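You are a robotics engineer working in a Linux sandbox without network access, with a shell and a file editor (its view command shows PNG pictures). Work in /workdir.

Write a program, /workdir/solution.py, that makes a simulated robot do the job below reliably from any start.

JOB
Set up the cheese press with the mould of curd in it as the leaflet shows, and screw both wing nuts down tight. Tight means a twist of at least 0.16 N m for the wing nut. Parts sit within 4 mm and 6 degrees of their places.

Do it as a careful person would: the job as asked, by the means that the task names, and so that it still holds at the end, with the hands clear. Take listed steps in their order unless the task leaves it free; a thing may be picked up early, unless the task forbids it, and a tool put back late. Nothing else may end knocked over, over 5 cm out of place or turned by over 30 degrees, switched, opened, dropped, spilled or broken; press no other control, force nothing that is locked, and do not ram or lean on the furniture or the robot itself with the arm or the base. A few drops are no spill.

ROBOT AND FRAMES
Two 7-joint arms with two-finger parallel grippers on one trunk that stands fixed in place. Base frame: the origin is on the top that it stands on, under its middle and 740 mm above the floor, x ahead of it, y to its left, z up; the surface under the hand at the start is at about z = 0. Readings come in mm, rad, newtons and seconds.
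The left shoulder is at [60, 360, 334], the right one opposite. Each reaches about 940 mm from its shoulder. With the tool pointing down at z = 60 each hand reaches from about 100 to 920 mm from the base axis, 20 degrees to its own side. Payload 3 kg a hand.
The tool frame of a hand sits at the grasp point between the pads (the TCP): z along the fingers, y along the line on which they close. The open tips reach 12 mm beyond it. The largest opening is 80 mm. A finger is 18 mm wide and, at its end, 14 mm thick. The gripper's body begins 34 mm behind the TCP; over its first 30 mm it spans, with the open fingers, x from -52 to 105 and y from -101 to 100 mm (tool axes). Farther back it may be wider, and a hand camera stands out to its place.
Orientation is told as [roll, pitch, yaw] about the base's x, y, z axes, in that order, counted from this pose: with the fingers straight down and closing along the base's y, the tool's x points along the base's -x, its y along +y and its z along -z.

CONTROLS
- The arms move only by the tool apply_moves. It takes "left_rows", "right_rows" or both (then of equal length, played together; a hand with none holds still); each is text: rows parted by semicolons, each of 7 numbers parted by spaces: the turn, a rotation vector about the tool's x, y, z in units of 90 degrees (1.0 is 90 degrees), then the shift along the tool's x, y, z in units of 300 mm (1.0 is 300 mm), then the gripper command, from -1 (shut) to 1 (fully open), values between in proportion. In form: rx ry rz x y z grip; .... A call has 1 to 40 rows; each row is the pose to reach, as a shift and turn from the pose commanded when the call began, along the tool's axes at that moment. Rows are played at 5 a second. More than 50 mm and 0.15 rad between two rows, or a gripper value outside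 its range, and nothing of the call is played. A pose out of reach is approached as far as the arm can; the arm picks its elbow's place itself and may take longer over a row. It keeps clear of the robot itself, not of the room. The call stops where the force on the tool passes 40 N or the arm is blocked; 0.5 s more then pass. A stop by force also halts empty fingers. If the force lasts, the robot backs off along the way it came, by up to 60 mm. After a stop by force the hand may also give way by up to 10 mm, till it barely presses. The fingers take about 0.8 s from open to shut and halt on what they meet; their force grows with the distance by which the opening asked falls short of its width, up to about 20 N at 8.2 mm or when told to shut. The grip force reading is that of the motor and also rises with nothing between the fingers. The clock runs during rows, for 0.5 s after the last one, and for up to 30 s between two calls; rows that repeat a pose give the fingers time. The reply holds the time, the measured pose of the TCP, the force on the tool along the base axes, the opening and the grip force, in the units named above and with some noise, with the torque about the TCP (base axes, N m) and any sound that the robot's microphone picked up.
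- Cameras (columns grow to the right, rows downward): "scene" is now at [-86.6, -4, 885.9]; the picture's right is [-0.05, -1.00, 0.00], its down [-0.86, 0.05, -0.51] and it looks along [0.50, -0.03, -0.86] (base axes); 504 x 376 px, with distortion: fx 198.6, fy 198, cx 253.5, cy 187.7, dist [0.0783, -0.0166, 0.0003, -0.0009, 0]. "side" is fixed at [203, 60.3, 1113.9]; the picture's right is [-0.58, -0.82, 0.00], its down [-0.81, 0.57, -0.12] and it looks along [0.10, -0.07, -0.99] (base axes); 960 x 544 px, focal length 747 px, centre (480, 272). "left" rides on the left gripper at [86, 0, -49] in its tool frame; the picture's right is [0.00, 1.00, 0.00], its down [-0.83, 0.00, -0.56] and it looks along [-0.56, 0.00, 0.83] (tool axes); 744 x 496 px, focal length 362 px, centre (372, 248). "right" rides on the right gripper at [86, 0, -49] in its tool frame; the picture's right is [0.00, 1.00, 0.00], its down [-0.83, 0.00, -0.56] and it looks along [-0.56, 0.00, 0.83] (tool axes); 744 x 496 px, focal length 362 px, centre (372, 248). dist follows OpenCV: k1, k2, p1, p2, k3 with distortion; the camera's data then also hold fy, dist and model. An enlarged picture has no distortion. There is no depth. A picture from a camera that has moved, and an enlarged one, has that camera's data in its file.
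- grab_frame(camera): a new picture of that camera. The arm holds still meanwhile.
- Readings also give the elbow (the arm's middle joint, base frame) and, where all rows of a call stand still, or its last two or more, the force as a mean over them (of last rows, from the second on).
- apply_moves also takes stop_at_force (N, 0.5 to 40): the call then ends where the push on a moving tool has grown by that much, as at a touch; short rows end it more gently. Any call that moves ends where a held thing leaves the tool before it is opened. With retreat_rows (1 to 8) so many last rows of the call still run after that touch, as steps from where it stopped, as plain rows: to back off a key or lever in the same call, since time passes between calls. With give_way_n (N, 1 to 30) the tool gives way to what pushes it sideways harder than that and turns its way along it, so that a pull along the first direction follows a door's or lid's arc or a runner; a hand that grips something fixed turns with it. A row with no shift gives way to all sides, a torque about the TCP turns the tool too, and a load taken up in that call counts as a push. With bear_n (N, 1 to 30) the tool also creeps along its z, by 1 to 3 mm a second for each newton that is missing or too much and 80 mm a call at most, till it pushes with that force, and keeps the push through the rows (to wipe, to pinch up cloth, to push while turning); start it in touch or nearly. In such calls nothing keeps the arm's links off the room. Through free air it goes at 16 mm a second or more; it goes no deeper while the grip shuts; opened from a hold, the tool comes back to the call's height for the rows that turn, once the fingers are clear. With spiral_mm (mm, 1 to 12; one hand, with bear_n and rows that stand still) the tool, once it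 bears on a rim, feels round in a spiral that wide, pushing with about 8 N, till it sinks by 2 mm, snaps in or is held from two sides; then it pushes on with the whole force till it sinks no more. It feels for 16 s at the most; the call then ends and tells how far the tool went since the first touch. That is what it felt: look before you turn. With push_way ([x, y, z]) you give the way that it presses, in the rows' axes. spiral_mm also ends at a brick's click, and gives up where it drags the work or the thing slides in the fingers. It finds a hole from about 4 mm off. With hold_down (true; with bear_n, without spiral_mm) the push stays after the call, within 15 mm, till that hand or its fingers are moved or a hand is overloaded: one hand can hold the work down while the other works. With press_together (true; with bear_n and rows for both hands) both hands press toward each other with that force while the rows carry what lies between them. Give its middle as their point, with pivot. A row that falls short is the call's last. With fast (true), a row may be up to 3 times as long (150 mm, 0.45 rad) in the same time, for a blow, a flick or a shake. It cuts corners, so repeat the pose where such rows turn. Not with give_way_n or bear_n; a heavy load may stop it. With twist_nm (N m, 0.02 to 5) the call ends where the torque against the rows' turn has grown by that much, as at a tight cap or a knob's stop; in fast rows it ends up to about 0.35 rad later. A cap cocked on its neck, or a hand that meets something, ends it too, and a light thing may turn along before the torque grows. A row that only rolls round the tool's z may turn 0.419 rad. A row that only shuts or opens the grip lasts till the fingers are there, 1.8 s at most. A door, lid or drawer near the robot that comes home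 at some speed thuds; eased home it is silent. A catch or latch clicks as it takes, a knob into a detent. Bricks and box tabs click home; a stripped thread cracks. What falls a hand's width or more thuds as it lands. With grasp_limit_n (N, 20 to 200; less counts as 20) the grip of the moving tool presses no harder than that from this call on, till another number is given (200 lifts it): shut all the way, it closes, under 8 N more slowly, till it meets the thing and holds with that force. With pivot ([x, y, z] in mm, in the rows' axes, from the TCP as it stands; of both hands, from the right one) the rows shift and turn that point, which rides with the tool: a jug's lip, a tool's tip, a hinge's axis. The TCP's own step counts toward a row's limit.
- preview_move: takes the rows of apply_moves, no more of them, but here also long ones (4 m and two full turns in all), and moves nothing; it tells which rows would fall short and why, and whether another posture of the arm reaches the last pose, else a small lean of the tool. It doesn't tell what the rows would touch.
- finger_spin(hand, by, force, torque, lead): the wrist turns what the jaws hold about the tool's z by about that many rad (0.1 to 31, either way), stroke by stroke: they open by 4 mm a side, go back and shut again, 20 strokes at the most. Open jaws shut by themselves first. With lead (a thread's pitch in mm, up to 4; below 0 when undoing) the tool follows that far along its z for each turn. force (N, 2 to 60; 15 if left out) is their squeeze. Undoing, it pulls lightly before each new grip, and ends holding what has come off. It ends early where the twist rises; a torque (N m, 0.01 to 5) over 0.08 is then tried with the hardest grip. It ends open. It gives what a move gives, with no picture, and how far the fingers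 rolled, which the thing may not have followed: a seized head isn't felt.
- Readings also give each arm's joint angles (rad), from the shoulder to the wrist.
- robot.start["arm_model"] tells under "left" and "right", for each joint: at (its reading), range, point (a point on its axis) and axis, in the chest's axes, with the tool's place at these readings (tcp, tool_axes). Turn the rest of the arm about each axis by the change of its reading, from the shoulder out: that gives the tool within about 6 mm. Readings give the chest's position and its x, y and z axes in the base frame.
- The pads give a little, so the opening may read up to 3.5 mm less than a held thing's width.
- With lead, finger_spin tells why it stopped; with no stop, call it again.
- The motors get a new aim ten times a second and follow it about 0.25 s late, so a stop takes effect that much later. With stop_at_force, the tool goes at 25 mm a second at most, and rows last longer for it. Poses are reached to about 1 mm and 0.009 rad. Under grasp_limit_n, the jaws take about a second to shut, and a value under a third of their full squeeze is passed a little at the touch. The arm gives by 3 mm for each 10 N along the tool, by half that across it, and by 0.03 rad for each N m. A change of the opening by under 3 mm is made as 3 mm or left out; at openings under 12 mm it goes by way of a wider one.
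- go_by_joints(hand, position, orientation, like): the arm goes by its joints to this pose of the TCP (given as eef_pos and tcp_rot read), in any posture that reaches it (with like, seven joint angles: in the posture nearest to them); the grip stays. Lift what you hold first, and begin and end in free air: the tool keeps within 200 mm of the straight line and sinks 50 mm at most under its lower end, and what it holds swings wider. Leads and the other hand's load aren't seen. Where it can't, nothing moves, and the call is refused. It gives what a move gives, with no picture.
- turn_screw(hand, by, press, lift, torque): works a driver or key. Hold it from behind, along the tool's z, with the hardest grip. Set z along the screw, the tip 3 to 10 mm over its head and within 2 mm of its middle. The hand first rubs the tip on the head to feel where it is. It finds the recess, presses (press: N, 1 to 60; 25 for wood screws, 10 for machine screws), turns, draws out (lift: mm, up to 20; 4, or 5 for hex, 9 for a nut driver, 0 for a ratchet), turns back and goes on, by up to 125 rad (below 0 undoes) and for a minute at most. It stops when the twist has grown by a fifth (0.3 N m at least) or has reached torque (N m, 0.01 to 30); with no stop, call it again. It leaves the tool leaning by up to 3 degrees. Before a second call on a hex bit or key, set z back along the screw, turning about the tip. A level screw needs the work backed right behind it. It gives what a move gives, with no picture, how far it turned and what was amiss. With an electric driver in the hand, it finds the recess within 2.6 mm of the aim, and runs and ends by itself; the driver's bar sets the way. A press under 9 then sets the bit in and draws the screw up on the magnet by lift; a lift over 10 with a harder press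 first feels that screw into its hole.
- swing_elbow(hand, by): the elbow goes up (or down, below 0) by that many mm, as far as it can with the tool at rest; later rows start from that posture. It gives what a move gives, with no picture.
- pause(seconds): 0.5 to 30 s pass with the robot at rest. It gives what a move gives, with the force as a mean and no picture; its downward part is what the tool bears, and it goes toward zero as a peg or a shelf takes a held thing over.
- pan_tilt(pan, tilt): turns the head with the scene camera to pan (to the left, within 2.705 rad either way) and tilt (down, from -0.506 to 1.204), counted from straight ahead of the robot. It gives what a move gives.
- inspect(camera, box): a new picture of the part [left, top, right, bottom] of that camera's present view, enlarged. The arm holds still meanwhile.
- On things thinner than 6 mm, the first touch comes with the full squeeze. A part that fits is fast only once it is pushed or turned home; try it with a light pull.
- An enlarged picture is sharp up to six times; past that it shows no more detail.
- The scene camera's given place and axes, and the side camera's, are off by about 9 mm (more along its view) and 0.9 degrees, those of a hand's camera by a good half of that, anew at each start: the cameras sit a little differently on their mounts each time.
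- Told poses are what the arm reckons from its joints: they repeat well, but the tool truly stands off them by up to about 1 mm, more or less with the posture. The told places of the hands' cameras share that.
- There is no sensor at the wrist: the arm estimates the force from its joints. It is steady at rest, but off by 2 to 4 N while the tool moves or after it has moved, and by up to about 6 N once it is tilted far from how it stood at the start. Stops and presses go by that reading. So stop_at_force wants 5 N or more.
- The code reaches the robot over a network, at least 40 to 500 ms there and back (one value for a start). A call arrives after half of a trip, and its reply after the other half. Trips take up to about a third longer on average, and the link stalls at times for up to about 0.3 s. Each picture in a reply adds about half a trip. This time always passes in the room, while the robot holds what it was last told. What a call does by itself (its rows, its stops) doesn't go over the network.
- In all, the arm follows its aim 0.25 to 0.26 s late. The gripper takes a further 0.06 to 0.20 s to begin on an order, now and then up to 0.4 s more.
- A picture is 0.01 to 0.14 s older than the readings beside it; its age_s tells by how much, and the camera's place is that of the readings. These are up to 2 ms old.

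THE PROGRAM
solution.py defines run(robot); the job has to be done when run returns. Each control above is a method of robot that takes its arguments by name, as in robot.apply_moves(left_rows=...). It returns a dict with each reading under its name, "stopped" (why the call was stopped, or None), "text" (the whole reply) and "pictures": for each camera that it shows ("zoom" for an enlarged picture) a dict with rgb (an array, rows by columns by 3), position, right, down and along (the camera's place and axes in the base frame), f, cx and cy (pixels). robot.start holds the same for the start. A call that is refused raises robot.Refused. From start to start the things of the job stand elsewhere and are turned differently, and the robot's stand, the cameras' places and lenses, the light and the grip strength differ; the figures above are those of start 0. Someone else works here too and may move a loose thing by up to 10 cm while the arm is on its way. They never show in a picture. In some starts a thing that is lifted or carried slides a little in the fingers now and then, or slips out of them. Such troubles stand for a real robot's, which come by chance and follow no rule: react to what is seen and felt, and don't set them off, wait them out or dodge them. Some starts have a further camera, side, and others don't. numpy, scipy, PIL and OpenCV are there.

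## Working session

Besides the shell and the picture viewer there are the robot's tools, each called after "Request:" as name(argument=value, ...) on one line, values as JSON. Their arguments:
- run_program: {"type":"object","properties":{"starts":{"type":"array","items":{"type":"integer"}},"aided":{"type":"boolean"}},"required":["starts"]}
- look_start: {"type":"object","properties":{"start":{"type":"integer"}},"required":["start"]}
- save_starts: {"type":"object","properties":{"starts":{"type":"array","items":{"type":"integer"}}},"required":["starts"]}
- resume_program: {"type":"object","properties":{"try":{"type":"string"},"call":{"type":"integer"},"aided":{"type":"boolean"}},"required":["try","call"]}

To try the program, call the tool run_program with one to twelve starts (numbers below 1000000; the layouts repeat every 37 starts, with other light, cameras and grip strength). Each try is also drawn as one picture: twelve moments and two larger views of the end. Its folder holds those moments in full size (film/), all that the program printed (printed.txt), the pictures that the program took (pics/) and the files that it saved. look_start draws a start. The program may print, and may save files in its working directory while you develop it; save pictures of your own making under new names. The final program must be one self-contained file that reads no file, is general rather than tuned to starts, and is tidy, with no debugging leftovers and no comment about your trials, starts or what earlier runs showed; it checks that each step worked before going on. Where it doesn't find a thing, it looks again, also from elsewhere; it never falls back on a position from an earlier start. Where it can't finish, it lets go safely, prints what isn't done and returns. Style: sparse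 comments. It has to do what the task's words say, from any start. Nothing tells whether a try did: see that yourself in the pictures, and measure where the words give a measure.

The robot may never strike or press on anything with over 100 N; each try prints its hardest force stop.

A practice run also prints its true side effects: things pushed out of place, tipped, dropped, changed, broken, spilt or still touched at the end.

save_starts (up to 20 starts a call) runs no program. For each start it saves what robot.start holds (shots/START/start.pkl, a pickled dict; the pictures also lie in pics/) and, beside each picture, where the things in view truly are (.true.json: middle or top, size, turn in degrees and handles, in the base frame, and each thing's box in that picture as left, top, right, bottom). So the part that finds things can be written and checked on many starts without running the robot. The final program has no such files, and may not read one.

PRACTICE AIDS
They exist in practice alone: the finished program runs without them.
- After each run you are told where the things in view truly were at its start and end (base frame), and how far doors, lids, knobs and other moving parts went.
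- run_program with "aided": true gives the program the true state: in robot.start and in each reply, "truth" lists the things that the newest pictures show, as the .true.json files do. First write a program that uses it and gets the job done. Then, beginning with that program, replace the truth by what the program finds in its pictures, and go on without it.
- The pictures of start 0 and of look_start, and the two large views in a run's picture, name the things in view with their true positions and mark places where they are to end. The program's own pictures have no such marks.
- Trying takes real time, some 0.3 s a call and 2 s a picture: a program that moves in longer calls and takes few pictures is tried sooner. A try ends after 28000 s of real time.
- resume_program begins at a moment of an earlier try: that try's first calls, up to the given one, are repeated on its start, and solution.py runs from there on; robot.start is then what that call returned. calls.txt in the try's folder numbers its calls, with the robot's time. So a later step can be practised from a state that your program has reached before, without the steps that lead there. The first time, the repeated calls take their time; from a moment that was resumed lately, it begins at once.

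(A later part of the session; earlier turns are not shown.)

```bash
cd /workdir && cat src/h_job.py
```

```text
# ----------------------------------------------------------------- the job

class Moved(Setback):
    """A thing lies elsewhere than was planned for."""


class Descent:
    """The line down which a held part goes to its seat."""

    def __init__(self, arm, target, top):
        self.arm, self.target, self.top, self.aside = arm, target, top, np.zeros(3)

    def tool_at(self, height):
        held = self.arm.held
        T = moved(self.target, self.target[:3, 2] * height + self.aside)
        return held.model.nearest_alike(T, self.top @ held.T, held.model is NUT) @ held.back

    @property
    def height(self):
        held = self.arm.held
        return apply(self.arm.T, held.middle)[2] - apply(self.target, held.model.middle)[2]

    def lower(self, height, speed, force):
        T = self.tool_at(height)
        self.arm.way_out = [moved(T, self.target[:3, 2] * (self.top - T)[2, 3])]
        return self.arm.feel(T, speed=speed, force=force)

    def back_off(self, height):
        """Raises the part until its lowest corner is at some height."""
        arm = self.arm
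        slant = np.ptp(arm.held.carried(arm.T).corners()[:, 2]) - arm.held.model.height
        arm.move(moved(arm.aim, EZ * (height - self.height + slant)), speed=20)


class Crank:
    """Fingers that stand on either side of a nut on its rod and push its wings round with their edges.

    Nothing is clamped, so the rod isn't pulled about. Angles count about the tool's z from the start pose.
    """
    GAP, CLEAR, TOUCH, SLACK = 27, 64, 0.74, 0.4

    def __init__(self, arm, start, wings):
        self.arm, self.start, self.angle = arm, start, 0.0
        self.wings = np.arctan2(-wings @ start[:3, 0], wings @ start[:3, 1]) - 0.25

    def turn_to(self, angle, step, **options):
        for _ in range(3):
            angles = np.linspace(self.angle, angle, int(abs(angle - self.angle) / step) + 2)
            stop = self.arm.play([self.start @ spin(EZ, a) for a in angles], **options)
            middle = angles.mean()
            self.angle = middle + wrap(rotvec((inv(self.start) @ self.arm.aim)[:3, :3])[2] - middle)
            if not stop or "torque grew" in stop:
                return
            if LOST_HOLD not in stop:
                break
        raise Setback(f"the {self.arm.side} arm stopped: {stop}")

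    @property
    def twist(self):
        return self.arm.reading("wrist_torque")[2]

    def stroke(self, free):
        """Pushes the wings on, briskly through a free angle, until they resist or the wrist's sweep ends.

        Tells how far they went and what twist they bore. The twist is the drop in the reading as the
        fingers let go, for the reading itself wanders while the arm moves.
        """
        arm = self.arm
        self.turn_to((self.wings - self.TOUCH - self.SLACK) % PI, 0.39)
        arm.grip(self.GAP)
        first = self.angle + self.SLACK
        self.turn_to(min(first + max(free, 0), SWEEP), 0.2, **({"twist_nm": 0.5} if free > 0 else {}))
        resists = False
        while self.angle < SWEEP - 0.01 and not resists:
            self.turn_to(self.angle + 0.08, 0.1)
            log("   step", self.angle, self.twist, arm.opening, arm.reading("grip_force")) if self.twist > 0.3 or arm.reading("grip_force") > 1.5 else 0  #dev
            resists = arm.reading("grip_force") > 2 or self.twist > 0.45
        self.wings = max(self.angle, first) + self.TOUCH
        loaded = self.twist
        arm.grip(self.CLEAR)
        return max(self.angle - first, 0), loaded - self.twist if resists else 0


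class Job:
    def __init__(self, robot):
        self.room = Room(robot)
        self.planner = Planner(self.room)
        self.way, self.failures, self.trouble, self.searches = Way(), 0, None, []
        self.wound, self.rounds = {ROD_AT: FREE_RUN, -ROD_AT: FREE_RUN}, 0

    def set_out(self, way, opening=None):
        """Brings a hand to where a way begins."""
        self.way = way
        self.room.park(way.arm.other)
        if opening:
            way.arm.grip(opening)
        self.room.travel(way.arm, way.q)

    # Taking a part

    def locate(self, arm, thing, views):
        """Looks at a loose part from where the hand is, and tells where it now lies."""
        room, part = self.room, thing.model
        others = room.things(thing)
        view = arm.look(thing.corners(), 10)
        seen = refit(thing, [view], others, mat=room.mat)
        dev_snap("locate", view, seen, trust(seen, [view]))  #dev
        if trust(seen, [view]) < 0.33 or norm(seen.middle - thing.middle) > 4:
            views[:] = [arm.look()]
            options = [seen] + [refit(found, views, others, mat=room.mat)
                                for found in room.find(part, views, 1, thing.middle, thing)]
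            seen = max(options, key=lambda option: trust(option, views))
            dev_snap("search", views[0], seen, trust(seen, views))  #dev
            if trust(seen, views) < 0.22:
                room.loose.remove(thing)
                raise Moved(f"the {part.name} is no longer where it was")
        if norm(seen.middle - thing.middle) > 4 + 4 * (not views):
            views.clear()
        views.append(view)
        if len(views) > 1:
            seen = refit(seen, views, others, 1.5, 0.04, room.mat)
        room.loose[room.loose.index(thing)] = seen
        if part.apart(seen.T, thing.T) > 10 + part.reach / 10:
            raise Moved(f"the {part.name} has moved")
        return seen

    def asides(self, arm):
        """Up to two poses beside the present one to which the hand is free to go."""
        obstacles, top = self.room.obstacles(arm), arm.aim
        across, ahead = top[:3, 1], np.cross(top[:3, 1], EZ)
        poses = [moved(top, by) for by in (42 * across, -42 * across, 30 * EZ - 30 * ahead, 30 * EZ + 30 * ahead)]
        return [T for T in poses if hand_clearance(obstacles, np.array(in_steps(top, [T], 12, 1)), arm.jaws).min() > 5
                and arm.can_follow([T, top], obstacles, 2)][:2]

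    def approach(self, thing, way):
        """Brings the open fingers round a part, looking at it on the way. Tells where it and the grasp are."""
        room, arm, grasp, part = self.room, way.arm, way.grasp, thing.model
        self.set_out(way, grasp.wide)
        views, top, G = [], way.leg[0], way.leg[-1]
        thing = self.locate(arm, thing, views)
        for T in self.asides(arm):
            arm.way_out = [top]
            with suppress(Setback):
                arm.move(T)
            thing = self.locate(arm, thing, views)
        arm.move(top)
        for low in (False, True):
            G = part.nearest_alike(squared_up(thing), G @ inv(grasp.entry)) @ grasp.entry
            stops = [near_pose(G), G]
            spare = min(hand_clearance(room.fixtures(), np.array(in_steps(arm.aim, stops, 10, 1)), grasp.wide).min(),
                        hand_clearance(room.fixtures(thing), G[None], grasp.width)[0])
            if spare < -0.9:
                log("  not free", spare, [(getattr(t.model, "name", k), hand_clearance([t], np.array(stops), grasp.wide).min()) for k, t in enumerate(room.fixtures()) if hand_clearance([t], np.array(stops), grasp.wide).min() < 0])  #dev
                raise Moved(f"the way to the {part.name} isn't free")
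            if not arm.can_follow(stops, room.obstacles(arm, thing)):
                log("  can't follow", arm.q, way.q, arm.clearance(arm.q[None], room.obstacles(arm, thing)), arm.chain.slack(arm.q))  #dev
                raise Setback(f"the {arm.side} arm can't go on to the {part.name}")
            arm.way_out = [near_pose(G), top]
            if arm.feel(*stops[:1 + low]) and gap(arm.T, stops[low])[0] > 2.5:
                raise Setback(f"the fingers met something on their way to the {part.name}")
            if not low:
                thing = self.locate(arm, thing, views)
        if skims(thing, G) and not grasp.rough:
            arm.feel(moved(G, -EZ * 7), speed=6, force=5)
            log("skim", (arm.T - G)[2, 3], (arm.aim - G)[2, 3])  #dev
            arm.move(moved(G, EZ * (arm.T - G)[2, 3]))
        return thing, G

    def pick(self, thing, way):
        arm, grasp, part = way.arm, way.grasp, thing.model
        thing, G = self.approach(thing, way)
        log("pick", part.name, arm.side, thing.middle, "tilt", np.degrees(np.arccos(min(thing.T[2, 2], 1))), "pitch", np.degrees(np.arcsin(grasp.T[2, 0])))  #dev
        slip = inv(arm.T) @ G
        arm.grip(80 if grasp.inside else 0)
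        arm.move(arm.aim)
        log("opening", arm.opening, grasp.width)  #dev
        if not grasp.holds_at(arm.opening):
            arm.grip(grasp.wide)
            raise Setback(f"the fingers missed the {part.name}")
        centred = pose(slip[:3, 3] * (1, 0, 1), turn(rotvec(slip[:3, :3]) * EY))
        arm.held, arm.grasp = Thing(part, centred @ inv(grasp.T) @ grasp.entry @ inv(G) @ thing.T), grasp
        self.room.loose.remove(thing)
        self.failures, self.searches = 0, [self.search_seat, self.search_table]
        taken = arm.held
        arm.move(near_pose(G), speed=30)
        arm.move(way.leg[0], speed=50)
        arm.way_out = []
        self.check_hold(arm)
        log("purchase", grasp.purchase(arm.held), grasp.purchase(taken))  #dev
        if norm(arm.held.middle - taken.middle) > 5 and grasp.purchase(arm.held) < 0.45 * grasp.purchase(taken):
            self.set_down(arm, moved(G, EZ * (taken.carried(G).low - arm.held.carried(G).low)[2]), way.leg[0])
            raise Moved(f"the {part.name} has slid too far in the fingers")

    def check_hold(self, arm):
        """Measures how the part sits in the fingers."""
        part, T = arm.held.model, arm.held.T
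        if not arm.grasp.holds_at(arm.opening):
            raise Setback(f"the {part.name} isn't held as it should be")
        if arm.grasp.rough:
            return
        view = arm.look(apply(arm.T, arm.held.corners()), 8).from_hand()
        best = fit(part, T, [view], (0.6, 1, 0.3), 0.01)
        first = best  #dev
        for shift, tilt in (((3, 1, 3), (0.02, 0.08, 0.02)), ((8, 1, 8), (0.02, 0.25, 0.02))):
            slid = fit(part, fit(part, T, [view], shift, tilt, starts=60).T, [view], (0.6, 0.6, 0.3), 0.01)
            if slid.support > 1.2 * best.support + 0.03:
                best = slid
        dev_snap("hold", view, best, first.support, offset(part, T, best.T))  #dev
        if trust(best, [view]) < 0.15:
            raise Setback(f"the {part.name} isn't held as it should be")
        arm.held = best

    def let_go(self, arm):
        """A grip from inside is eased off step by step, or it would flick the part aside."""
        thing, grasp = arm.held.carried(arm.T), arm.grasp
        arm.held = None
        for opening in np.arange(76, grasp.width - 7, -4) if grasp.inside else []:
            arm.grip(opening)
        arm.grip(grasp.ajar)
        arm.move(arm.aim)
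        return thing

    def set_down(self, arm, G, top):
        """Lowers the held part to the ground and lets go. A nut is too easily tipped in the fingers to feel with."""
        room, part = self.room, arm.held.model
        arm.way_out = [near_pose(G), top]
        if not arm.feel(near_pose(G), moved(G, EZ * 5)):
            arm.feel(moved(G, EZ * (0.7 if part is NUT else -1)), speed=6, force=5)
        thing = self.let_go(arm)
        R = thing.T[:3, :3]
        R = swing(R[:, 2], EZ) @ R if R[2, 2] > 0.8 else R
        room.loose.append(Thing(part, set_down(part, R, thing.middle[None], room.mat)[0]))
        self.searches = []
        self.planner.tried.clear()
        log("put down", part.name, room.loose[-1].middle, thing.T[2, :3])  #dev
        arm.back_out()

    def put_down(self, arm, stopovers=None):
        """Sets the held part down on free ground, at one of the given resting poses if it can."""
        part, planner = arm.held.model, self.planner
        way = planner.put_down(arm, arm.present_grasp(), stopovers or [])
        for rests in [part.rests] + [[(arm.T @ arm.held.T)[:3, :3]]] * (len(part.rests) > 1):
            for grasp in (arm.present_grasp(), arm.grasp):
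                if not way.arm:
                    way = planner.put_down(arm, grasp, planner.stopovers(part, rests, arm.T[:3, 3]))
        if not way.arm:
            raise Setback(f"there is no room to put the {part.name} down")
        self.set_out(way)
        self.set_down(arm, way.leg[-1], way.leg[0])

    # Putting it into the press

    def track_press(self, arm):
        """Measures where the press stands, and searches for it if it has been moved."""
        room, before, views = self.room, self.room.frame, [arm.look()]
        press = Model([Thing(FRAME)] + room.stacked)

        def fit_from(T, shift, yaw):
            return fit(press, T, views, (shift, shift, 0.05), (1e-4, 1e-4, yaw), room.loose, finest=0.3)

        found = fit_from(before.T, 3, 0.015)
        dev_snap("press", views[0], found, offset(press, before.T, found.T))  #dev
        if found.support < 0.33:
            steps = itertools.product(range(-100, 101, 25), range(-100, 101, 25), (-0.25, 0, 0.25))
            guesses = [moved(before.T, (x, y, 0)) @ spin(EZ, yaw) for x, y, yaw in steps]
            best = max((fit_from(T, 10, 0.1) for T in guesses), key=lambda option: option.support * option.count ** 0.3)
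            if best.support > 1.3 * found.support:
                found = fit_from(best.T, 3, 0.015)
            dev_snap("press search", views[0], found, offset(press, before.T, found.T))  #dev
        if found.support < 0.24:
            raise Setback("the press isn't to be seen")
        room.set_frame(found.T)
        if FRAME.apart(before.T, found.T) > 10:
            raise Moved("the press has moved")

    def sight(self, arm, way, things):
        """Looks at each of some things in the press from both sides. Tells the pictures and the pose over the seat."""
        *stops, top = way.leg[::3][:2 * len(things) + 1]
        views = []
        for k, T in enumerate(stops):
            arm.move(T)
            views.append(arm.look(things[k // 2].carried(self.room.frame.T).corners(), 6))
        return views, top

    def line_up(self, arm, seat, way):
        """Measures the seat and the hold, and brings the part just over its entry."""
        room = self.room
        views, top = self.sight(arm, way, seat.marks)
        self.check_hold(arm)
        guide = seat.guide.carried(room.frame.T)
        others = room.press()[1:] if seat.rods else room.press()[:-1]
        found = guide
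        for shift in ((2, 2, 0.3), (0.5, 0.5, 0.8)):
            found = fit(guide.model, found.T, views, shift, (1e-4, 1e-4, 0.004), others, finest=0.1, points=3)
        dev_snap("guide", views[-1], found, offset(guide.model, guide.T, found.T), others=others)  #dev
        if found.support < 0.2 and found.count > 60:
            raise Setback(f"the seat of the {seat.part.name} isn't to be seen")
        descent = Descent(arm, found.T @ seat.guide.back @ seat.T, top)
        arm.move(descent.tool_at(ROD_TOP + 28 - seat.z), speed=60)
        if descent.lower(seat.entry + 12, 25, 8):
            raise Setback(f"the {seat.part.name} met something on its way down")
        self.check_hold(arm)
        return descent

    def enter(self, arm, seat, descent, edge, play):
        """Gets the part past an edge at some height, feeling round for the way where it is blocked."""
        goal = max(edge - (14 if len(seat.rods) > 1 else 8), 2)
        rings = [heading(np.arange(6 * k) * PI / 3 / k + k) * k for k in (1, 2)]
        for count, aside in enumerate(descent.aside + np.vstack([np.zeros(3), *rings]) * play):
            descent.aside = aside
            arm.move(descent.tool_at(edge + 5), descent.tool_at(edge + 3), speed=30)
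            touched, hold = descent.lower(goal, 6, 5), arm.held
            log("entry", count, aside, descent.height - edge, touched)  #dev
            if seat.rods or touched and count % 3 == 0:
                self.check_hold(arm)
            if descent.height < goal + 3.5 and gap(hold.T, arm.held.T)[1] < 0.035 + 1 / seat.part.reach:
                return
            descent.back_off(edge + 4)
        raise Setback(f"the {seat.part.name} doesn't go in")

    def sink(self, arm, seat, descent, way):
        """Lowers a part that has entered until it rests on its seat; one on the rods may slide the last bit."""
        part = seat.part
        drop = (self.room.frame.back @ way.bottom @ inv(way.grasp.T))[2, 3] - seat.z
        if part is WOODEN_BAR:
            self.enter(arm, seat, descent, seat.entry - THREAD_LENGTH, 0.6)
        for force in (7, 10, 14):
            if descent.height < drop + 6 or not descent.lower(drop + 4, 25, force):
                break
        if part is MOULD and descent.height < 6:
            # The mould draws the parts under it to the middle, so that their play doesn't add up.
            log("centring", (self.room.frame.T - descent.target)[:2, 3], descent.aside)  #dev
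            descent.aside = (apply(self.room.frame.T, EZ * seat.z) - descent.target[:3, 3]) * (1, 1, 0)
            arm.move(descent.tool_at(descent.height), speed=10)
        if drop < 1:
            descent.lower(-4, 6, 5)
        log("height", part.name, descent.height, "entry", seat.entry, "drop", drop)  #dev
        if descent.height > (seat.entry - 4 if seat.rods else 8 if part is FOLLOWER else 4):
            raise Setback(f"the {part.name} doesn't go down to its seat")

    def start_thread(self, arm, seat, descent):
        """Sets the nut on its rod and turns it, until a light pull shows that the thread holds it."""
        for aside in np.vstack([np.zeros(3), heading(np.arange(4) * PI / 2)]):
            descent.aside = aside
            arm.move(descent.tool_at(seat.entry + 4), speed=30)
            descent.lower(seat.entry - 4, 6, 5)
            start, axis = arm.aim, pose(apply(arm.aim, arm.held.T[:3, 3] * (1, 0, 1)))
            steps = [axis @ spin(EZ, -angle) @ inv(axis) @ start for angle in np.linspace(0, SWEEP, 32)]
            if not arm.can_follow(steps[::4], self.room.obstacles(arm)):
                raise Setback("the wrist can't turn the nut as it is held")
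            arm.way_out = [moved(steps[-1], EZ * 30)]
            arm.play(steps, bear_n=4)
            height, pressed = arm.T[2, 3], arm.aim
            arm.feel(moved(pressed, EZ * 4), speed=5, force=9)
            log("thread", aside, descent.height - seat.entry, "sank", start[2, 3] - height, "rise", arm.T[2, 3] - height, arm.reading("wrist_force"))  #dev
            if arm.T[2, 3] < height + 1.8:
                arm.move(pressed)
                self.wound[seat.x] = SWEEP
                return
            arm.move(*[moved(T, EZ * 8) for T in steps[::-4] + [start]])
            self.check_hold(arm)
        raise Setback("the nut doesn't take the thread")

    def install(self, arm, seat):
        part = seat.part
        way = self.planner.place(arm, arm.present_grasp(), seat)
        if not way.arm:
            self.failures += 1
            raise Moved(f"the {part.name} can't be put in as it is held")
        self.set_out(way)
        self.track_press(arm)
        descent = self.line_up(arm, seat, way)
        dev_hook(self, arm, seat, locals())  #dev
        if part is NUT:
            self.start_thread(arm, seat, descent)
        else:
            self.enter(arm, seat, descent, seat.entry, part.play)
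            self.sink(arm, seat, descent, way)
        left = self.let_go(arm)
        arm.back_out()
        target = left.T if part is NUT else moved(descent.target, descent.aside * (part is MOULD))
        views = [arm.look(apply(target, part.corners), 12)]
        arm.move(arm.aim @ spin(EZ, -1) if part is NUT else way.leg[0])
        self.confirm(seat, target, views + [arm.look(apply(target, part.corners), 12)])

    def find_at(self, seat, target, views):
        """The part as the pictures show it at or near its seat."""
        part, others = seat.part, self.room.press()[:seat.index + 1]
        if part is NUT:
            fits = [fit(NUT, target @ spin(EZ, k * PI / 8), views, (1.5, 1.5, 4), (0.01, 0.01, 0.2), others)
                    for k in range(8)]
            return max(fits, key=lambda option: trust(option, views))
        seen = refit(Thing(part, target), views, others, 2, 0.03)
        crooked = refit(Thing(part, target), views, others, 6, 0.15) if not seat.rods else seen
        return crooked if trust(crooked, views) > 1.3 * trust(seen, views) + 0.05 else seen

    def confirm(self, seat, target, views):
        """Counts the part as stacked if the pictures show it at its seat."""
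        room, part = self.room, seat.part
        seen = self.find_at(seat, target, views)
        dev_snap("seated", views[-1], seen, trust(seen, views), offset(part, target, seen.T), others=room.press())  #dev
        if trust(seen, views, 0.05) < 0.15 or not seat.rods and seen.support < 0.3:
            raise Moved(f"the {part.name} isn't at its seat")
        self.searches, off = [], abs(offset(part, target, seen.T))
        aside = norm(off[:2]) > (2.6 if part is MOULD else 6)
        if not seat.rods and (aside or off[2] > 4.5 or abs(seen.T[2, 2]) < np.cos(0.08)):
            room.loose.append(seen)
            raise Moved(f"the {part.name} sits crooked")
        T = seat.T if seat.rods and part is not NUT else room.frame.back @ seen.T
        room.stacked.append(Thing(part, pose((*T[:2, 3], T[2, 3] if part in (FOLLOWER, NUT) else seat.z), level(T))))

    def tighten(self, index):
        """Runs a nut down its rod until it bears well over the twist that is asked for."""
        room, seat = self.room, Seat(index, self.room.stacked)
        way = self.planner.visit(seat)
        arm = way.arm
        self.set_out(way, Crank.CLEAR)
        self.track_press(arm)
        views, top = self.sight(arm, way, [room.stacked[index]])
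        nut = self.find_at(seat, room.frame.T @ room.stacked[index].T, views)
        dev_snap("nut", views[-1], nut, trust(nut, views), apply(room.frame.back, nut.T[:3, 3]))  #dev
        if trust(nut, views, 0.05) < 0.15:
            room.stacked, self.rounds, self.searches = room.stacked[:index], 0, [self.search_seat, self.search_table]
            raise Setback("a wing nut isn't to be seen on its rod")
        start = pose((*nut.T[:2, 3], room.frame.T[2, 3] + seat.z + 21), top[:3, :3])
        arm.move(moved(start, EZ * 45))
        arm.way_out = [arm.aim]
        if arm.feel(start) and gap(arm.T, start)[0] > 3:
            raise Setback("the fingers met something on their way to the nut")
        crank, twists = Crank(arm, start, nut.T[:3, 0]), [0]
        try:
            while max(twists) < 0.27 and sum(twist > 0.2 for twist in twists) < 3:
                if self.wound[seat.x] > FREE_RUN + 40 or sum(twist > 0.1 for twist in twists) > 9:
                    raise Failed("a wing nut turns on without getting tight")
                angle, twist = crank.stroke(FREE_RUN - self.wound[seat.x] if max(twists) < 0.1 else 0)
                self.wound[seat.x] += angle
                twists.append(twist)
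                log("stroke", angle, "wound", self.wound[seat.x], "twist", twist)  #dev
        finally:
            arm.way_out = [moved(arm.aim, EZ * 45)]
            wings = (room.frame.back @ start @ spin(EZ, crank.wings))[:3, 1]
            height = max(ROD_TOP - self.wound[seat.x] * PITCH / (2 * PI), seat.z)
            room.stacked[index] = Thing(NUT, pose((seat.x, 0, height), axes(EZ, np.cross(EZ, wings))))
            arm.grip(Crank.CLEAR)
        self.wound[seat.x] = max(self.wound[seat.x], FREE_RUN)
        self.rounds += 1
        arm.back_out()

    # Keeping track

    def search_seat(self, seat):
        way, part = self.planner.visit(seat), seat.part
        self.set_out(way, way.grasp.ajar)
        self.track_press(way.arm)
        views, _ = self.sight(way.arm, way, [Thing(part, seat.T)] * len(seat.marks))
        self.confirm(seat, self.room.frame.T @ moved(seat.T, EZ * 5 * (part is NUT)), views)

    def search_table(self, seat):
        room = self.room
        room.list_parts(room.survey(), [part for part, _, _ in STEPS[seat.index:]])
        log("listed", [(t.model.name, t.middle.round().tolist()) for t in room.loose])  #dev
        if all(thing.model is not seat.part for thing in room.loose):
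            raise Setback(f"the {seat.part.name} isn't to be found")
        self.searches = []

    def advance(self):
        """One go at the next thing to do, from whatever state the last go has left."""
        room = self.room
        if len(room.stacked) == len(STEPS):
            return self.tighten(TIGHTENING[self.rounds])
        seat = Seat(len(room.stacked), room.stacked)
        arm = next((arm for arm in room.arms if arm.held), None)
        if arm and self.failures > 1:
            return self.put_down(arm)
        if arm:
            self.check_hold(arm)
            return self.install(arm, seat)
        things = [thing for thing in room.loose if thing.model is seat.part]
        if self.searches or not things:
            self.searches = self.searches or [self.search_table, self.search_seat]
            return self.searches.pop(0)(seat)
        self.searches = [] if self.planner.tried else [self.search_table]
        thing, way, stopovers = self.planner.next_move(things, seat)
        self.searches = []
        self.pick(thing, way)
        if stopovers is None:
            return self.install(way.arm, seat)
        self.failures = 1
        self.put_down(way.arm, stopovers)

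    def free_hands(self):
        for arm in self.room.arms:
            if arm.held and not 2 < arm.opening < 78:
                arm.held = None
            try:
                arm.back_out()
            except Stuck:
                if arm.held:
                    self.let_go(arm)
                arm.back_out()

    def persist(self, action, done, tries):
        """Repeats an action until it has had its effect, steering clear of ways that have failed."""
        self.planner.tried.clear()
        for _ in range(tries):
            if done():
                return
            self.way = Way()
            try:
                self.free_hands()
                action()
            except Setback as trouble:
                log("SETBACK", trouble)  #dev
                self.trouble = trouble
                self.failures += 1
                if self.way.arm:
                    self.planner.tried.append((self.way, 0.5 if isinstance(trouble, Moved) else 1))
                else:
                    self.planner.tried.clear()
        if not done():
            raise Failed(self.trouble)

    @property
    def progress(self):
        return len(self.room.stacked) + self.rounds

    def run(self):
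        room = self.room
        self.persist(room.take_in, lambda: room.loose or room.stacked, 4)
        while self.progress < len(STEPS) + len(TIGHTENING):
            dev_state(self)  #dev
            self.persist(self.advance, lambda reached=self.progress: self.progress > reached, 24)

    def wind_up(self, arm):
        """Leaves a hand empty and clear."""
        room = self.room
        with suppress(Failed):
            self.persist(lambda: self.put_down(arm), lambda: not arm.held, 3)
        if arm.held:
            with suppress(Setback):
                arm.way_out = [arm.aim]
                arm.feel(moved(arm.aim, -EZ * arm.aim[2, 3]))
            self.let_go(arm)
        with suppress(Failed):
            self.persist(lambda: room.park(arm), lambda: room.is_parked(arm), 3)

    def left_to_do(self):
        return ([f"put in the {part.name}" for part, _, _ in STEPS[len(self.room.stacked):]]
                + ["tighten a wing nut"] * (2 - self.rounds)
                + ["check both wing nuts again"] * (self.rounds < len(TIGHTENING)))


def run(robot):
    job = Job(robot)  #final
    job = dev_job(robot)  #dev
    try:
        job.run()
    except Failed as failure:
        print(f"Stopped: {failure}.")
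    for arm in sorted(job.room.arms, key=lambda arm: not arm.held):
        job.wind_up(arm)
    print("Not done: " + ", ".join(job.left_to_do()) + "." if job.left_to_do() else "The press is set up and tight.")
```

```bash
cd /workdir && cat src/g_plan.py src/f_room.py
```

```text
# ---------------------------------------------------------------- planning

class Seat:
    """Where a part goes, in the frame's axes, and what guides it there."""

    def __init__(self, index, stacked):
        self.index, (self.part, self.x, _) = index, STEPS[index]
        below = [k for k in range(index) if STEPS[k][1] in (0, self.x) or not self.x]
        self.z = stacked[below[-1]].T[2, 3] + STEPS[below[-1]][2] if below else BASE_TOP
        self.rods = [self.x] if self.x else [] if self.part.round else [-ROD_AT, ROD_AT]
        if self.rods:
            self.marks = [Thing(THREAD, pose((x, 0, ROD_TOP))) for x in self.rods]
            self.guide = Thing(Model(self.marks))
            self.entry = ROD_TOP - self.z
        else:
            self.guide = stacked[-1] if stacked else Thing(Model(FRAME.solids[1:2]))
            self.marks = [self.guide]
            self.entry = self.guide.high[2] + 0.6 - self.z
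        off = self.guide.middle[:2]
        self.T = pose((self.x, 0, self.z) if self.rods else (*off - unit(off) * min(norm(off), 0.7), self.z))


class Way:
    """A grasp with a straight approach to it, and the posture in which that begins."""

    def __init__(self, cost=np.inf, arm=None, grasp=None, leg=None, q=None):
        self.cost, self.arm, self.grasp, self.leg, self.q = cost, arm, grasp, leg, q

    @property
    def bottom(self):
        return self.leg[np.argmin(self.leg[:, 2, 3].round(3))]


def near_pose(G):
    """A pose just over a grasp, from which the way to it keeps to the plane between the pads."""
    return moved(G, 35 * unit(EZ - G[:3, 1] * G[2, 1]))


def pick_leg(G, rise):
    """The way down to a grasp, from a pose that lies so far off the near one."""
    near = near_pose(G)
    return hops([moved(near, rise), near], 3) + hops([near, G], 2) + [G]


def pick_legs(G):
    """Ways to a grasp: partly along the tool, straight down, and in from either side."""
    rises = [45 * unit(EZ - G[:3, 2]), 50 * EZ] + [20 * EZ + y * G[:3, 1] for y in (-50, 50)]
    return [pick_leg(G, rise) for rise in rises]


def sights(top, mark, mount, window, aside):
    """Two poses to either side of a tool pose, from which a mark shows within some angles below the camera's axis."""
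    camera, across = top @ mount, top[:3, 1]
    ahead, sight = np.cross(across, EZ), mark - camera[:3, 3]
    slopes = np.tan(np.clip(np.arctan2(camera[:3, 2] @ ahead, -camera[2, 2]) + np.array(window), -1, 1))
    shift = sight @ ahead - np.clip(sight @ ahead, *-sight[2] * slopes)
    return [moved(top, ahead * shift + across * y) for y in (aside, -aside)]


def windows(part, grasp, mount):
    """Where in the picture the seat should show: first of all above a wide part that would hide it."""
    corners = apply(inv(grasp.T @ mount), part.corners)
    rim = np.arctan2(corners[:, 1], corners[:, 2]).min()
    return [np.clip((rim - 0.2, rim - 0.05), -0.45, 0.2)] * part.stays_level + [(-0.3, 0.2)]


def place_leg(G, height, marks, *outlook):
    """Two poses to look at each mark from, the pose over the seat, and the way down; three poses make each hop."""
    top = moved(G, EZ * height)
    stops = [T for k, mark in enumerate(marks) for T in sights(top, mark, *outlook)[::1 - 2 * k]]
    return hops(stops + [top], 3) + hops([top, G], 7) + [G]


def squared_up(thing):
    """The pose to grasp a part by. One that can roll is taken as if it had rolled until it lay level."""
    part, T = thing.model, thing.T
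    level = pose(T[:3, 3], level_axes(T))
    if part is NUT and abs(T[2, 2]) < 0.7:
        level = NUT.nearest_alike(level @ spin(EZ, PI / 2), T)
        return level if gap(level, T)[1] < 0.42 else T
    return level if part.round and abs(T[2, 2]) < 0.999 else T


def grasp_poses(thing, T, roll=0.45):
    """The tool poses, pointing more or less down, that stand to a thing as T does; and their costs."""
    G = squared_up(thing) @ thing.model.alike @ T
    G = G[(G[:, 2, 2] < -0.3) & (abs(G[:, 2, 1]) < roll)]
    return G, 1.5 * (1 + G[:, 2, 2]) + 2 * abs(G[:, 2, 1]) + 0.4 * np.maximum(-G[:, 2, 0], 0)


def finger_ends(poses, opening):
    corners = itertools.product((-9, 9), (-opening / 2, opening / 2), [12])
    return spread(poses, np.array(list(corners), float))


def skims(thing, G):
    """Whether a grasp has to catch a wing's tip that lies on the ground."""
    return (thing.model is NUT and abs(thing.T[2, 0]) > 0.12) & (abs(G[..., :3, 1] @ thing.T[:3, 0]) > 0.8)


def rough_holds(thing):
    """Pinches from above at any heading. They serve only to carry a small part to a better place."""
    body, found = apply(thing.T, thing.model.body), []
    for floor in {thing.low[2] + 2.5, max(thing.low[2], MAT_TOP) + 2.5}:
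        upper = body[body[:, 2] > floor + 1]
        if len(upper) < len(body) / 5:
            continue
        for yaw, pitch in itertools.product(np.arange(24) * PI / 12, (0, 0.4, -0.4, 0.75, -0.7)):
            R = turn(EZ * yaw) @ turn(EY * pitch) @ DOWN
            across = (thing.corners() - upper.mean(0)) @ R[:, 1]
            G = pose(upper.mean(0) + R[:, 1] * (across.min() + across.max()) / 2, R) @ pose(-EZ * 4)
            G = moved(G, EZ * max(floor - finger_ends(G, 0)[:, 2].min(), 0))
            width, cost = np.ptp(across), abs(pitch) + np.ptp(across) / 30 + 2 * (1 - len(upper) / len(body))
            found.append(Grasp(inv(squared_up(thing)) @ G, width, width + 11, cost, False, rough=True))
    return sorted(found, key=lambda grasp: grasp.cost)


class Planner:
    def __init__(self, room):
        self.room, self.tried = room, []

    def choose(self, arm, grasp, opening, poses, costs, legs_to, without, near=()):
        """The best way to one of some tool poses on which the arm keeps clear of all but one thing."""
        if not len(poses):
            return Way()
        obstacles, poses = self.room.obstacles(arm, without, parked=True), np.array(poses)
        near = obstacles + list(near)
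        spare = np.minimum(hand_clearance(near, poses, opening), hand_clearance(obstacles, poses, grasp.width))
        off_press = clearance(self.room.press(), spread(poses, HAND_BALLS[:, :3]), HAND_BALLS[:, 3] + HAND_MARGIN, 6)
        costs = costs + 2.5 * (1 - off_press / 6)
        failed = np.zeros(len(poses))
        for way, blame in self.tried:
            alike = (abs(poses - way.bottom)[:, :3] < (0.2, 0.2, 0.2, 10)).all((1, 2))
            failed += blame * alike * (way.arm is arm)
        options = [(leg, costs[k] + 2 * int(failed[k]) + 0.3 * min(rank, 2), spare[k])
                   for k in np.flatnonzero((spare > 0) & (failed < 2)) for rank, leg in enumerate(legs_to(poses[k]))]
        if not options:
            return Way()
        legs, costs, spare = (np.array(column) for column in zip(*options))
        spare = np.minimum(spare, hand_clearance(near, legs[:, :-1], opening).min(1))
        legs, costs = legs[spare > 0], (costs + 0.4 * np.maximum(1 - spare / 6, 0))[spare > 0]
        cost, index, q = arm.best_leg(legs, costs, obstacles)
        return Way() if q is None else Way(cost, arm, grasp, legs[index], q)

    def pick(self, arm, grasp, thing, without):
        room = self.room
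        inside = (abs(apply(room.frame.back, thing.middle)[:2]) < FRAME.high[:2]).all()
        rise = EZ * max(room.frame.high[2] - thing.low[2], 55)
        legs_to = (lambda G: [pick_leg(G, rise)]) if inside else pick_legs
        poses, costs = grasp_poses(thing, grasp.entry, 0.45 if gap(grasp.entry, grasp.T)[1] < 0.1 else 0.2)
        ends = finger_ends(poses, grasp.wide)
        flat = np.ptp(ground(room.mat, ends), axis=1) == 0
        deep = ends[..., 2].min(1) < apply(thing.T, EZ * 15)[2] - 6.3
        fit_for_it = ~skims(thing, poses) | grasp.rough | flat & deep & (poses[:, 2, 2] < -0.9)
        return self.choose(arm, grasp, grasp.wide, poses[fit_for_it], costs[fit_for_it], legs_to, without, [thing])

    def place(self, arm, grasp, seat, without=None):
        part, frame = seat.part, self.room.frame.T
        drops = np.arange(0, min(seat.entry - 6, 40), 8) if part is WASHER else [seat.entry * (part is NUT)]
        options = list(itertools.product(drops, DISH.turns if part is NUT else part.turns))
        poses = [frame @ moved(seat.T, EZ * drop) @ S @ grasp.T for drop, S in options]
        marks = [apply(frame, mark.middle) for mark in seat.marks]

        def legs_to(G):
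            height, mount = frame[2, 3] + ROD_TOP + 28 - (G @ inv(grasp.T))[2, 3], arm.camera.mount
            sweep = [G @ spin(EZ, angle) for angle in np.linspace(0, SWEEP + 0.2, 13)[1:] if part is NUT]
            return [place_leg(G, height, marks, mount, window, aside) + sweep for window in windows(part, grasp, mount)]

        costs = np.array([drop / 20 * (part is WASHER) for drop, _ in options])
        for aside, extra in ((46, 0), (26, 1.2)):
            way = self.choose(arm, grasp, grasp.ajar, poses, costs + extra, legs_to, without)
            if way.arm:
                break
        return way

    def visit(self, seat):
        """The best way for either empty hand to a seat."""
        holds = [grasp for grasp in seat.part.holds if grasp.final]
        for grasp in holds:
            way = min((self.place(arm, grasp, seat) for arm in self.room.arms), key=lambda way: way.cost)
            if way.arm:
                return way
        raise Setback(f"no hand gets to the seat of the {seat.part.name}")

    def put_down(self, arm, grasp, stopovers, without=None):
        """The best way to one of some resting poses; a wing nut may be let go leaning."""
        poses, costs = [], []
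        for thing, cost in stopovers:
            part = thing.model
            may_lean = part is NUT and not grasp.rough and (thing.T[2, 2] > 0.9 or abs(grasp.T[0, 1]) > 0.9)
            for lean in (0, 0.2, -0.2, 0.4, -0.4) if may_lean else (0,):
                R = turn(thing.T[:3, :3] @ grasp.T[:3, 1] * lean) @ thing.T[:3, :3]
                leaning = Thing(part, set_down(part, R, thing.middle[None], self.room.mat)[0])
                leaning = leaning.carried(pose(EZ * 5 * (part is WASHER)))
                for G, own in zip(*grasp_poses(leaning, grasp.T, 0.08)):
                    poses.append(G)
                    costs.append(cost + own + 3 * abs(lean))
        return self.choose(arm, grasp, grasp.ajar, poses, costs, lambda G: pick_legs(G)[:1], without)

    def stopovers(self, part, rests, near):
        """Resting poses on free, flat ground on the mat or close beside it, and their costs."""
        room, radius = self.room, min(part.reach, 65)
        things = room.things() + room.stand + room.furniture[1:2] + room.furniture[3:]
        spots = apply(room.mat.T, np.mgrid[-120:121:20, -500:501:20, 0:1].reshape(3, -1).T)
        rim = ground(room.mat, spots[:, None] + heading(np.arange(8) * PI / 4) * (radius + 25))
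        spots[:, 2] = rim.max(1) + 3
        reach = np.min([abs(norm((spots - arm.chain.shoulder)[:, :2]) - 430) for arm in room.arms], 0)
        spare = clearance(things, spots[:, None], radius, 120)
        cost = (120 - spare + 0.4 * reach + 0.1 * norm(spots - near) + 6 * (MAT_TOP - rim.min(1))) / 100
        cost[(spare < 15) | (np.ptp(rim, axis=1) > 0)] = np.inf
        found = []
        for _ in range(8):
            best = np.argmin(cost)
            for rest in rests if np.isfinite(cost[best]) else []:
                yaws = 1 if rest is UPRIGHT and part.round else 6 if rest is UPRIGHT or part.round else 12
                for R in turn(np.outer(np.arange(yaws) * PI / 6, EZ)) @ rest:
                    thing = Thing(part, set_down(part, R, spots[best][None], room.mat)[0])
                    if (clearance(things, apply(thing.T, part.cover[:, :3])[None], part.cover[:, 3]) > 0
                            and np.ptp(ground(room.mat, thing.corners())) == 0):
                        found.append((thing, cost[best]))
            cost[norm(spots - spots[best]) < 130] = np.inf
        return found

    def transfer(self, things, destination, without, enough=0, holds=None):
        """The cheapest way to take one of the things with a grasp that also suits its destination."""
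        best = (np.inf, None, None)
        for grasp, thing in itertools.product(holds or things[0].model.holds, things):
            for arm in sorted(self.room.arms, key=lambda arm: norm(arm.chain.shoulder - thing.middle)):
                if enough < best[0] > grasp.cost + 1.5 and destination.may_suit(arm, grasp):
                    there = self.pick(arm, grasp, thing, without or thing)
                    if grasp.cost + there.cost + 0.5 < best[0]:
                        cost = grasp.cost + there.cost + destination.cost(arm, grasp)
                        best = min(best, (cost, thing, there), key=lambda option: option[0])
        return best

    def staging(self, part, rest, near, goals, without):
        """The stopovers, in one attitude, from which a part can go on to any of some destinations; without any, all."""
        spots = self.stopovers(part, [rest], near)
        good = [] if goals else spots
        for thing, cost in spots:
            for goal in goals if len(good) < 14 else []:
                onward = self.transfer([thing], goal, without, enough=20)[0]
                if np.isfinite(onward):
                    good.append((thing, cost + onward / 3))
                    break
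        return Destination(lambda arm, grasp: self.put_down(arm, grasp, good, without), good)

    def next_move(self, things, seat):
        """Which part to take and how; and the stopovers for it, unless it can go straight into the press.

        Failing that it is stood upright, failing that laid on its side, and failing that moved as it lies.
        """
        part, without = seat.part, things[0] if len(things) == 1 else None
        halfway = (things[0].middle + apply(self.room.frame.T, seat.T[:3, 3] * (1, 1, 0))) / 2
        goals = [Destination(lambda arm, grasp: self.place(arm, grasp, seat, without))]
        stages = [(None, things, None, 0), (UPRIGHT, things, None, 1)]
        if len(part.rests) > 1:
            stages += [(ON_SIDE, things, None, 2)] + [(thing.T[:3, :3], [thing], rough_holds(thing), onward)
                                                      for onward in (3, 0) for thing in things]
        for rest, some, holds, onward in stages:
            if rest is not None:
                goals.append(self.staging(part, rest, halfway, goals[:onward], without))
            _, thing, way = self.transfer(some, goals[-1], None, holds=holds)
            if thing:
                return thing, way, goals[-1].stopovers
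        raise Setback(f"no arm can take the {part.name} where it lies")


class Destination:
    """The seat or a set of stopovers, with the cost of getting there for each arm and grasp."""

    def __init__(self, way, stopovers=None):
        self.way, self.stopovers, self.known = way, stopovers, {}

    def may_suit(self, arm, grasp):
        return (grasp.final or self.stopovers is not None) and self.known.get((arm, grasp), 0) < np.inf

    def cost(self, arm, grasp):
        if (arm, grasp) not in self.known:
            self.known[arm, grasp] = self.way(arm, grasp).cost
        return self.known[arm, grasp]


# ---------------------------------------------------------------- the room

def block(*bounds, at=np.eye(4)):
    return Thing(Model([box(*bounds)]), at)


def robot_stand(arms):
    """The arms' feet and the camera mast between them."""
    stand = [Thing(Model([Cylinder(62, 0, 170), Cylinder(60, 0, 800, at=(-10, 0))]))]
    foot = Model([Cylinder(84, 0, 185), box(-155, 20, -95, 95, 0, 120)])
    return stand + [Thing(foot, pose(arm.chain.shoulder * (1, 1, 0))) for arm in arms]


def leaflet(views, mat):
    """The leaflet's board, which leans back behind the mat."""
    slope = mat.T @ pose((MAT.high[0] + 3, 0, 0), turn(EY * 0.42))
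    along = np.arange(-900, 900, 5.0)
    points = np.stack(np.meshgrid([15], along, np.arange(20, 90, 10), indexing="ij"), -1)[0]
    white = share("white or steel", apply(slope, points), views).mean(1)
    middle = along[np.argmax(ndimage.uniform_filter1d(white, 88))]
    return block(0, 120, middle - 245, middle + 245, -20, 345, at=slope)


def rests_under(parts):
    """The blocks under the bars and the rail under the washers."""
    raised = [thing for thing in parts if thing.model.raised and thing.low[2] > MAT_TOP + 5]
    found = [block(x - 8, x + 8, -25, 25, MAT_TOP, MAT_TOP + 10, at=pose(thing.middle * (1, 1, 0), level(thing.T)))
             for thing in raised if thing.model is not WASHER for x in (-50, 50)]
    for a, b in itertools.combinations([thing.middle * (1, 1, 0) for thing in raised if thing.model is WASHER], 2):
        if norm(b - a) < 60:
            found.append(block(-7.5, 7.5, -22, norm(b - a) + 22, MAT_TOP, MAT_TOP + 8, at=pose(a, axes(EZ, b - a))))
    return found


def level(T):
    return turn(EZ * np.arctan2(T[1, 0], T[0, 0]))


# Where the left camera stands and looks (x, y) during a survey, and its roll; mirrored on the right.
SURVEY = [((250, 60, 450), (330, 60), -0.5), ((400, 170, 440), (340, 230), -1.2), ((320, 310, 450), (330, 310), 0),
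          ((400, 470, 440), (330, 400), 1.2), ((260, 550, 450), (330, 520), 0.4)]
BY_SIZE = (MOULD, DISH, DRAIN, FOLLOWER, WOODEN_BAR, METAL_BAR, PUSHER, WASHER, SPRING, NUT)


class Room:
    """The robot, the furniture, the loose parts, and the press with what is stacked in it."""

    def __init__(self, robot):
        self.robot, self.readings = robot, robot.start
        self.arms = [Arm(self, side) for side in ("left", "right")]
        self.stand = robot_stand(self.arms)
        self.furniture = [block(130, 900, -900, 900, -50, 262), block(650, 900, -900, 900, 0, 900)]
        self.mat = self.frame = None
        self.loose, self.stacked = [], []
        self.shifts = itertools.cycle([(0, 0, 0), (40, 50, 30), (-30, -40, 60)])

    def press(self):
        return [self.frame] + [thing.carried(self.frame.T) for thing in self.stacked] if self.frame else []

    def things(self, without=None):
        return [thing for thing in self.loose if thing is not without] + self.press()

    def fixtures(self, without=None):
        return self.stand + self.furniture + self.things(without)

    def obstacles(self, arm, without=None, parked=False):
        return self.fixtures(without) + [arm.other.body(self.parking(arm.other) if parked else None)]

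    def parking(self, arm):
        """The posture in which an arm waits. Close to the press it faces that, so that its shoulder bulges less."""
        way = (self.frame.middle - arm.chain.shoulder)[:2] if self.frame else (1000, 0)
        return np.r_[np.arctan2(way[1], way[0]) * np.clip((335 - norm(way)) / 40, 0, 0.8), PARKED[1:]]

    def is_parked(self, arm):
        return abs(arm.q - self.parking(arm)).max() < 0.3

    def park(self, arm):
        if not self.is_parked(arm):
            self.travel(arm, self.parking(arm))

    def travel(self, arm, goal):
        arm.travel(goal, self.obstacles(arm))

    def draw_back(self):
        for arm in self.arms:
            x, y, z = arm.T[:3, 3]
            arm.move(pose((min(x, 470), y, max(z, 390)), arm.T[:3, :3]), speed=120)

    def view_from(self, arm, eye, at, roll):
        camera = pose(eye, axes(np.subtract(at, eye), turn(EZ * roll) @ EX))
        _, _, q = arm.best_leg(np.array([[camera @ inv(arm.camera.mount)]]), np.zeros(1), self.obstacles(arm))
        if q is None or arm.clearance(q[None], self.obstacles(arm), arm.riders())[0] < 15:
            return []
        with suppress(Setback):
            self.travel(arm, q)
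        return [arm.look()]

    def survey(self):
        """Pictures of the whole table, each time from other places."""
        views, shift = [], next(self.shifts)
        for arm in self.arms:
            self.park(arm.other)
            arm.grip(80)
            side = np.sign(arm.chain.shoulder[1])
            stretch = (1, side + (side * self.mat.middle[1] > 0) * self.mat.middle[1] / 550 if self.mat else side, 1)
            for eye, at, roll in SURVEY:
                views += self.view_from(arm, np.add(eye, shift) * stretch, np.r_[at, 0] * stretch, side * roll)
        return views

    def take_in(self):
        """Calibrates the cameras on the mat and the larger parts, and maps the table."""
        self.draw_back()
        views, cameras = self.survey(), [arm.camera for arm in self.arms]
        marks = [Thing(MAT, pose(mat.middle * (1, 1, 0), level(mat.T @ spin(EZ, PI * (mat.T[0, 0] < 0)))))
                 for mat in find(MAT, views, None, doubt=5)]
        if not marks:
            raise Setback("the mat wasn't found")
        for camera in cameras:
            camera.balance(views, marks[0])
        board = leaflet(views, marks[0])
        for part in (FRAME, DISH, DRAIN, FOLLOWER, WOODEN_BAR):
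            marks += find(part, views, marks[0], others=marks[1:], avoid=self.stand + [board], doubt=4)
        for doubt in (8, 2):
            marks = calibrate(cameras, views, marks, doubt)
        self.mat = marks[0]
        self.find_frame(views)
        self.furniture = [block(-400, 1000, -1200, 1200, -50, 0), board,
                          block(-155, 155, -420, 420, -10, MAT_TOP, at=self.mat.T),
                          block(365, 900, -1200, 1200, 0, 1100, at=self.mat.T)]
        self.list_parts(views, [step[0] for step in STEPS])
        self.furniture += rests_under(self.loose)

    def find_frame(self, views):
        found = find(FRAME, views, self.mat, avoid=self.stand)
        if not found:
            raise Setback("the frame wasn't found")
        self.set_frame(found[0].T)

    def set_frame(self, T):
        if self.frame and T[:3, 0] @ self.frame.T[:3, 0] < 0:
            T = T @ spin(EZ, PI)
        self.frame = Thing(FRAME, T)

    def find(self, part, views, count=1, near=None, without=None):
        return find(part, views, self.mat, count, near, self.things(without), self.stand + self.furniture[1:2])

    def list_parts(self, views, wanted):
        self.loose = []
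        for part in BY_SIZE:
            if part in wanted:
                self.loose += self.find(part, views, wanted.count(part))
```

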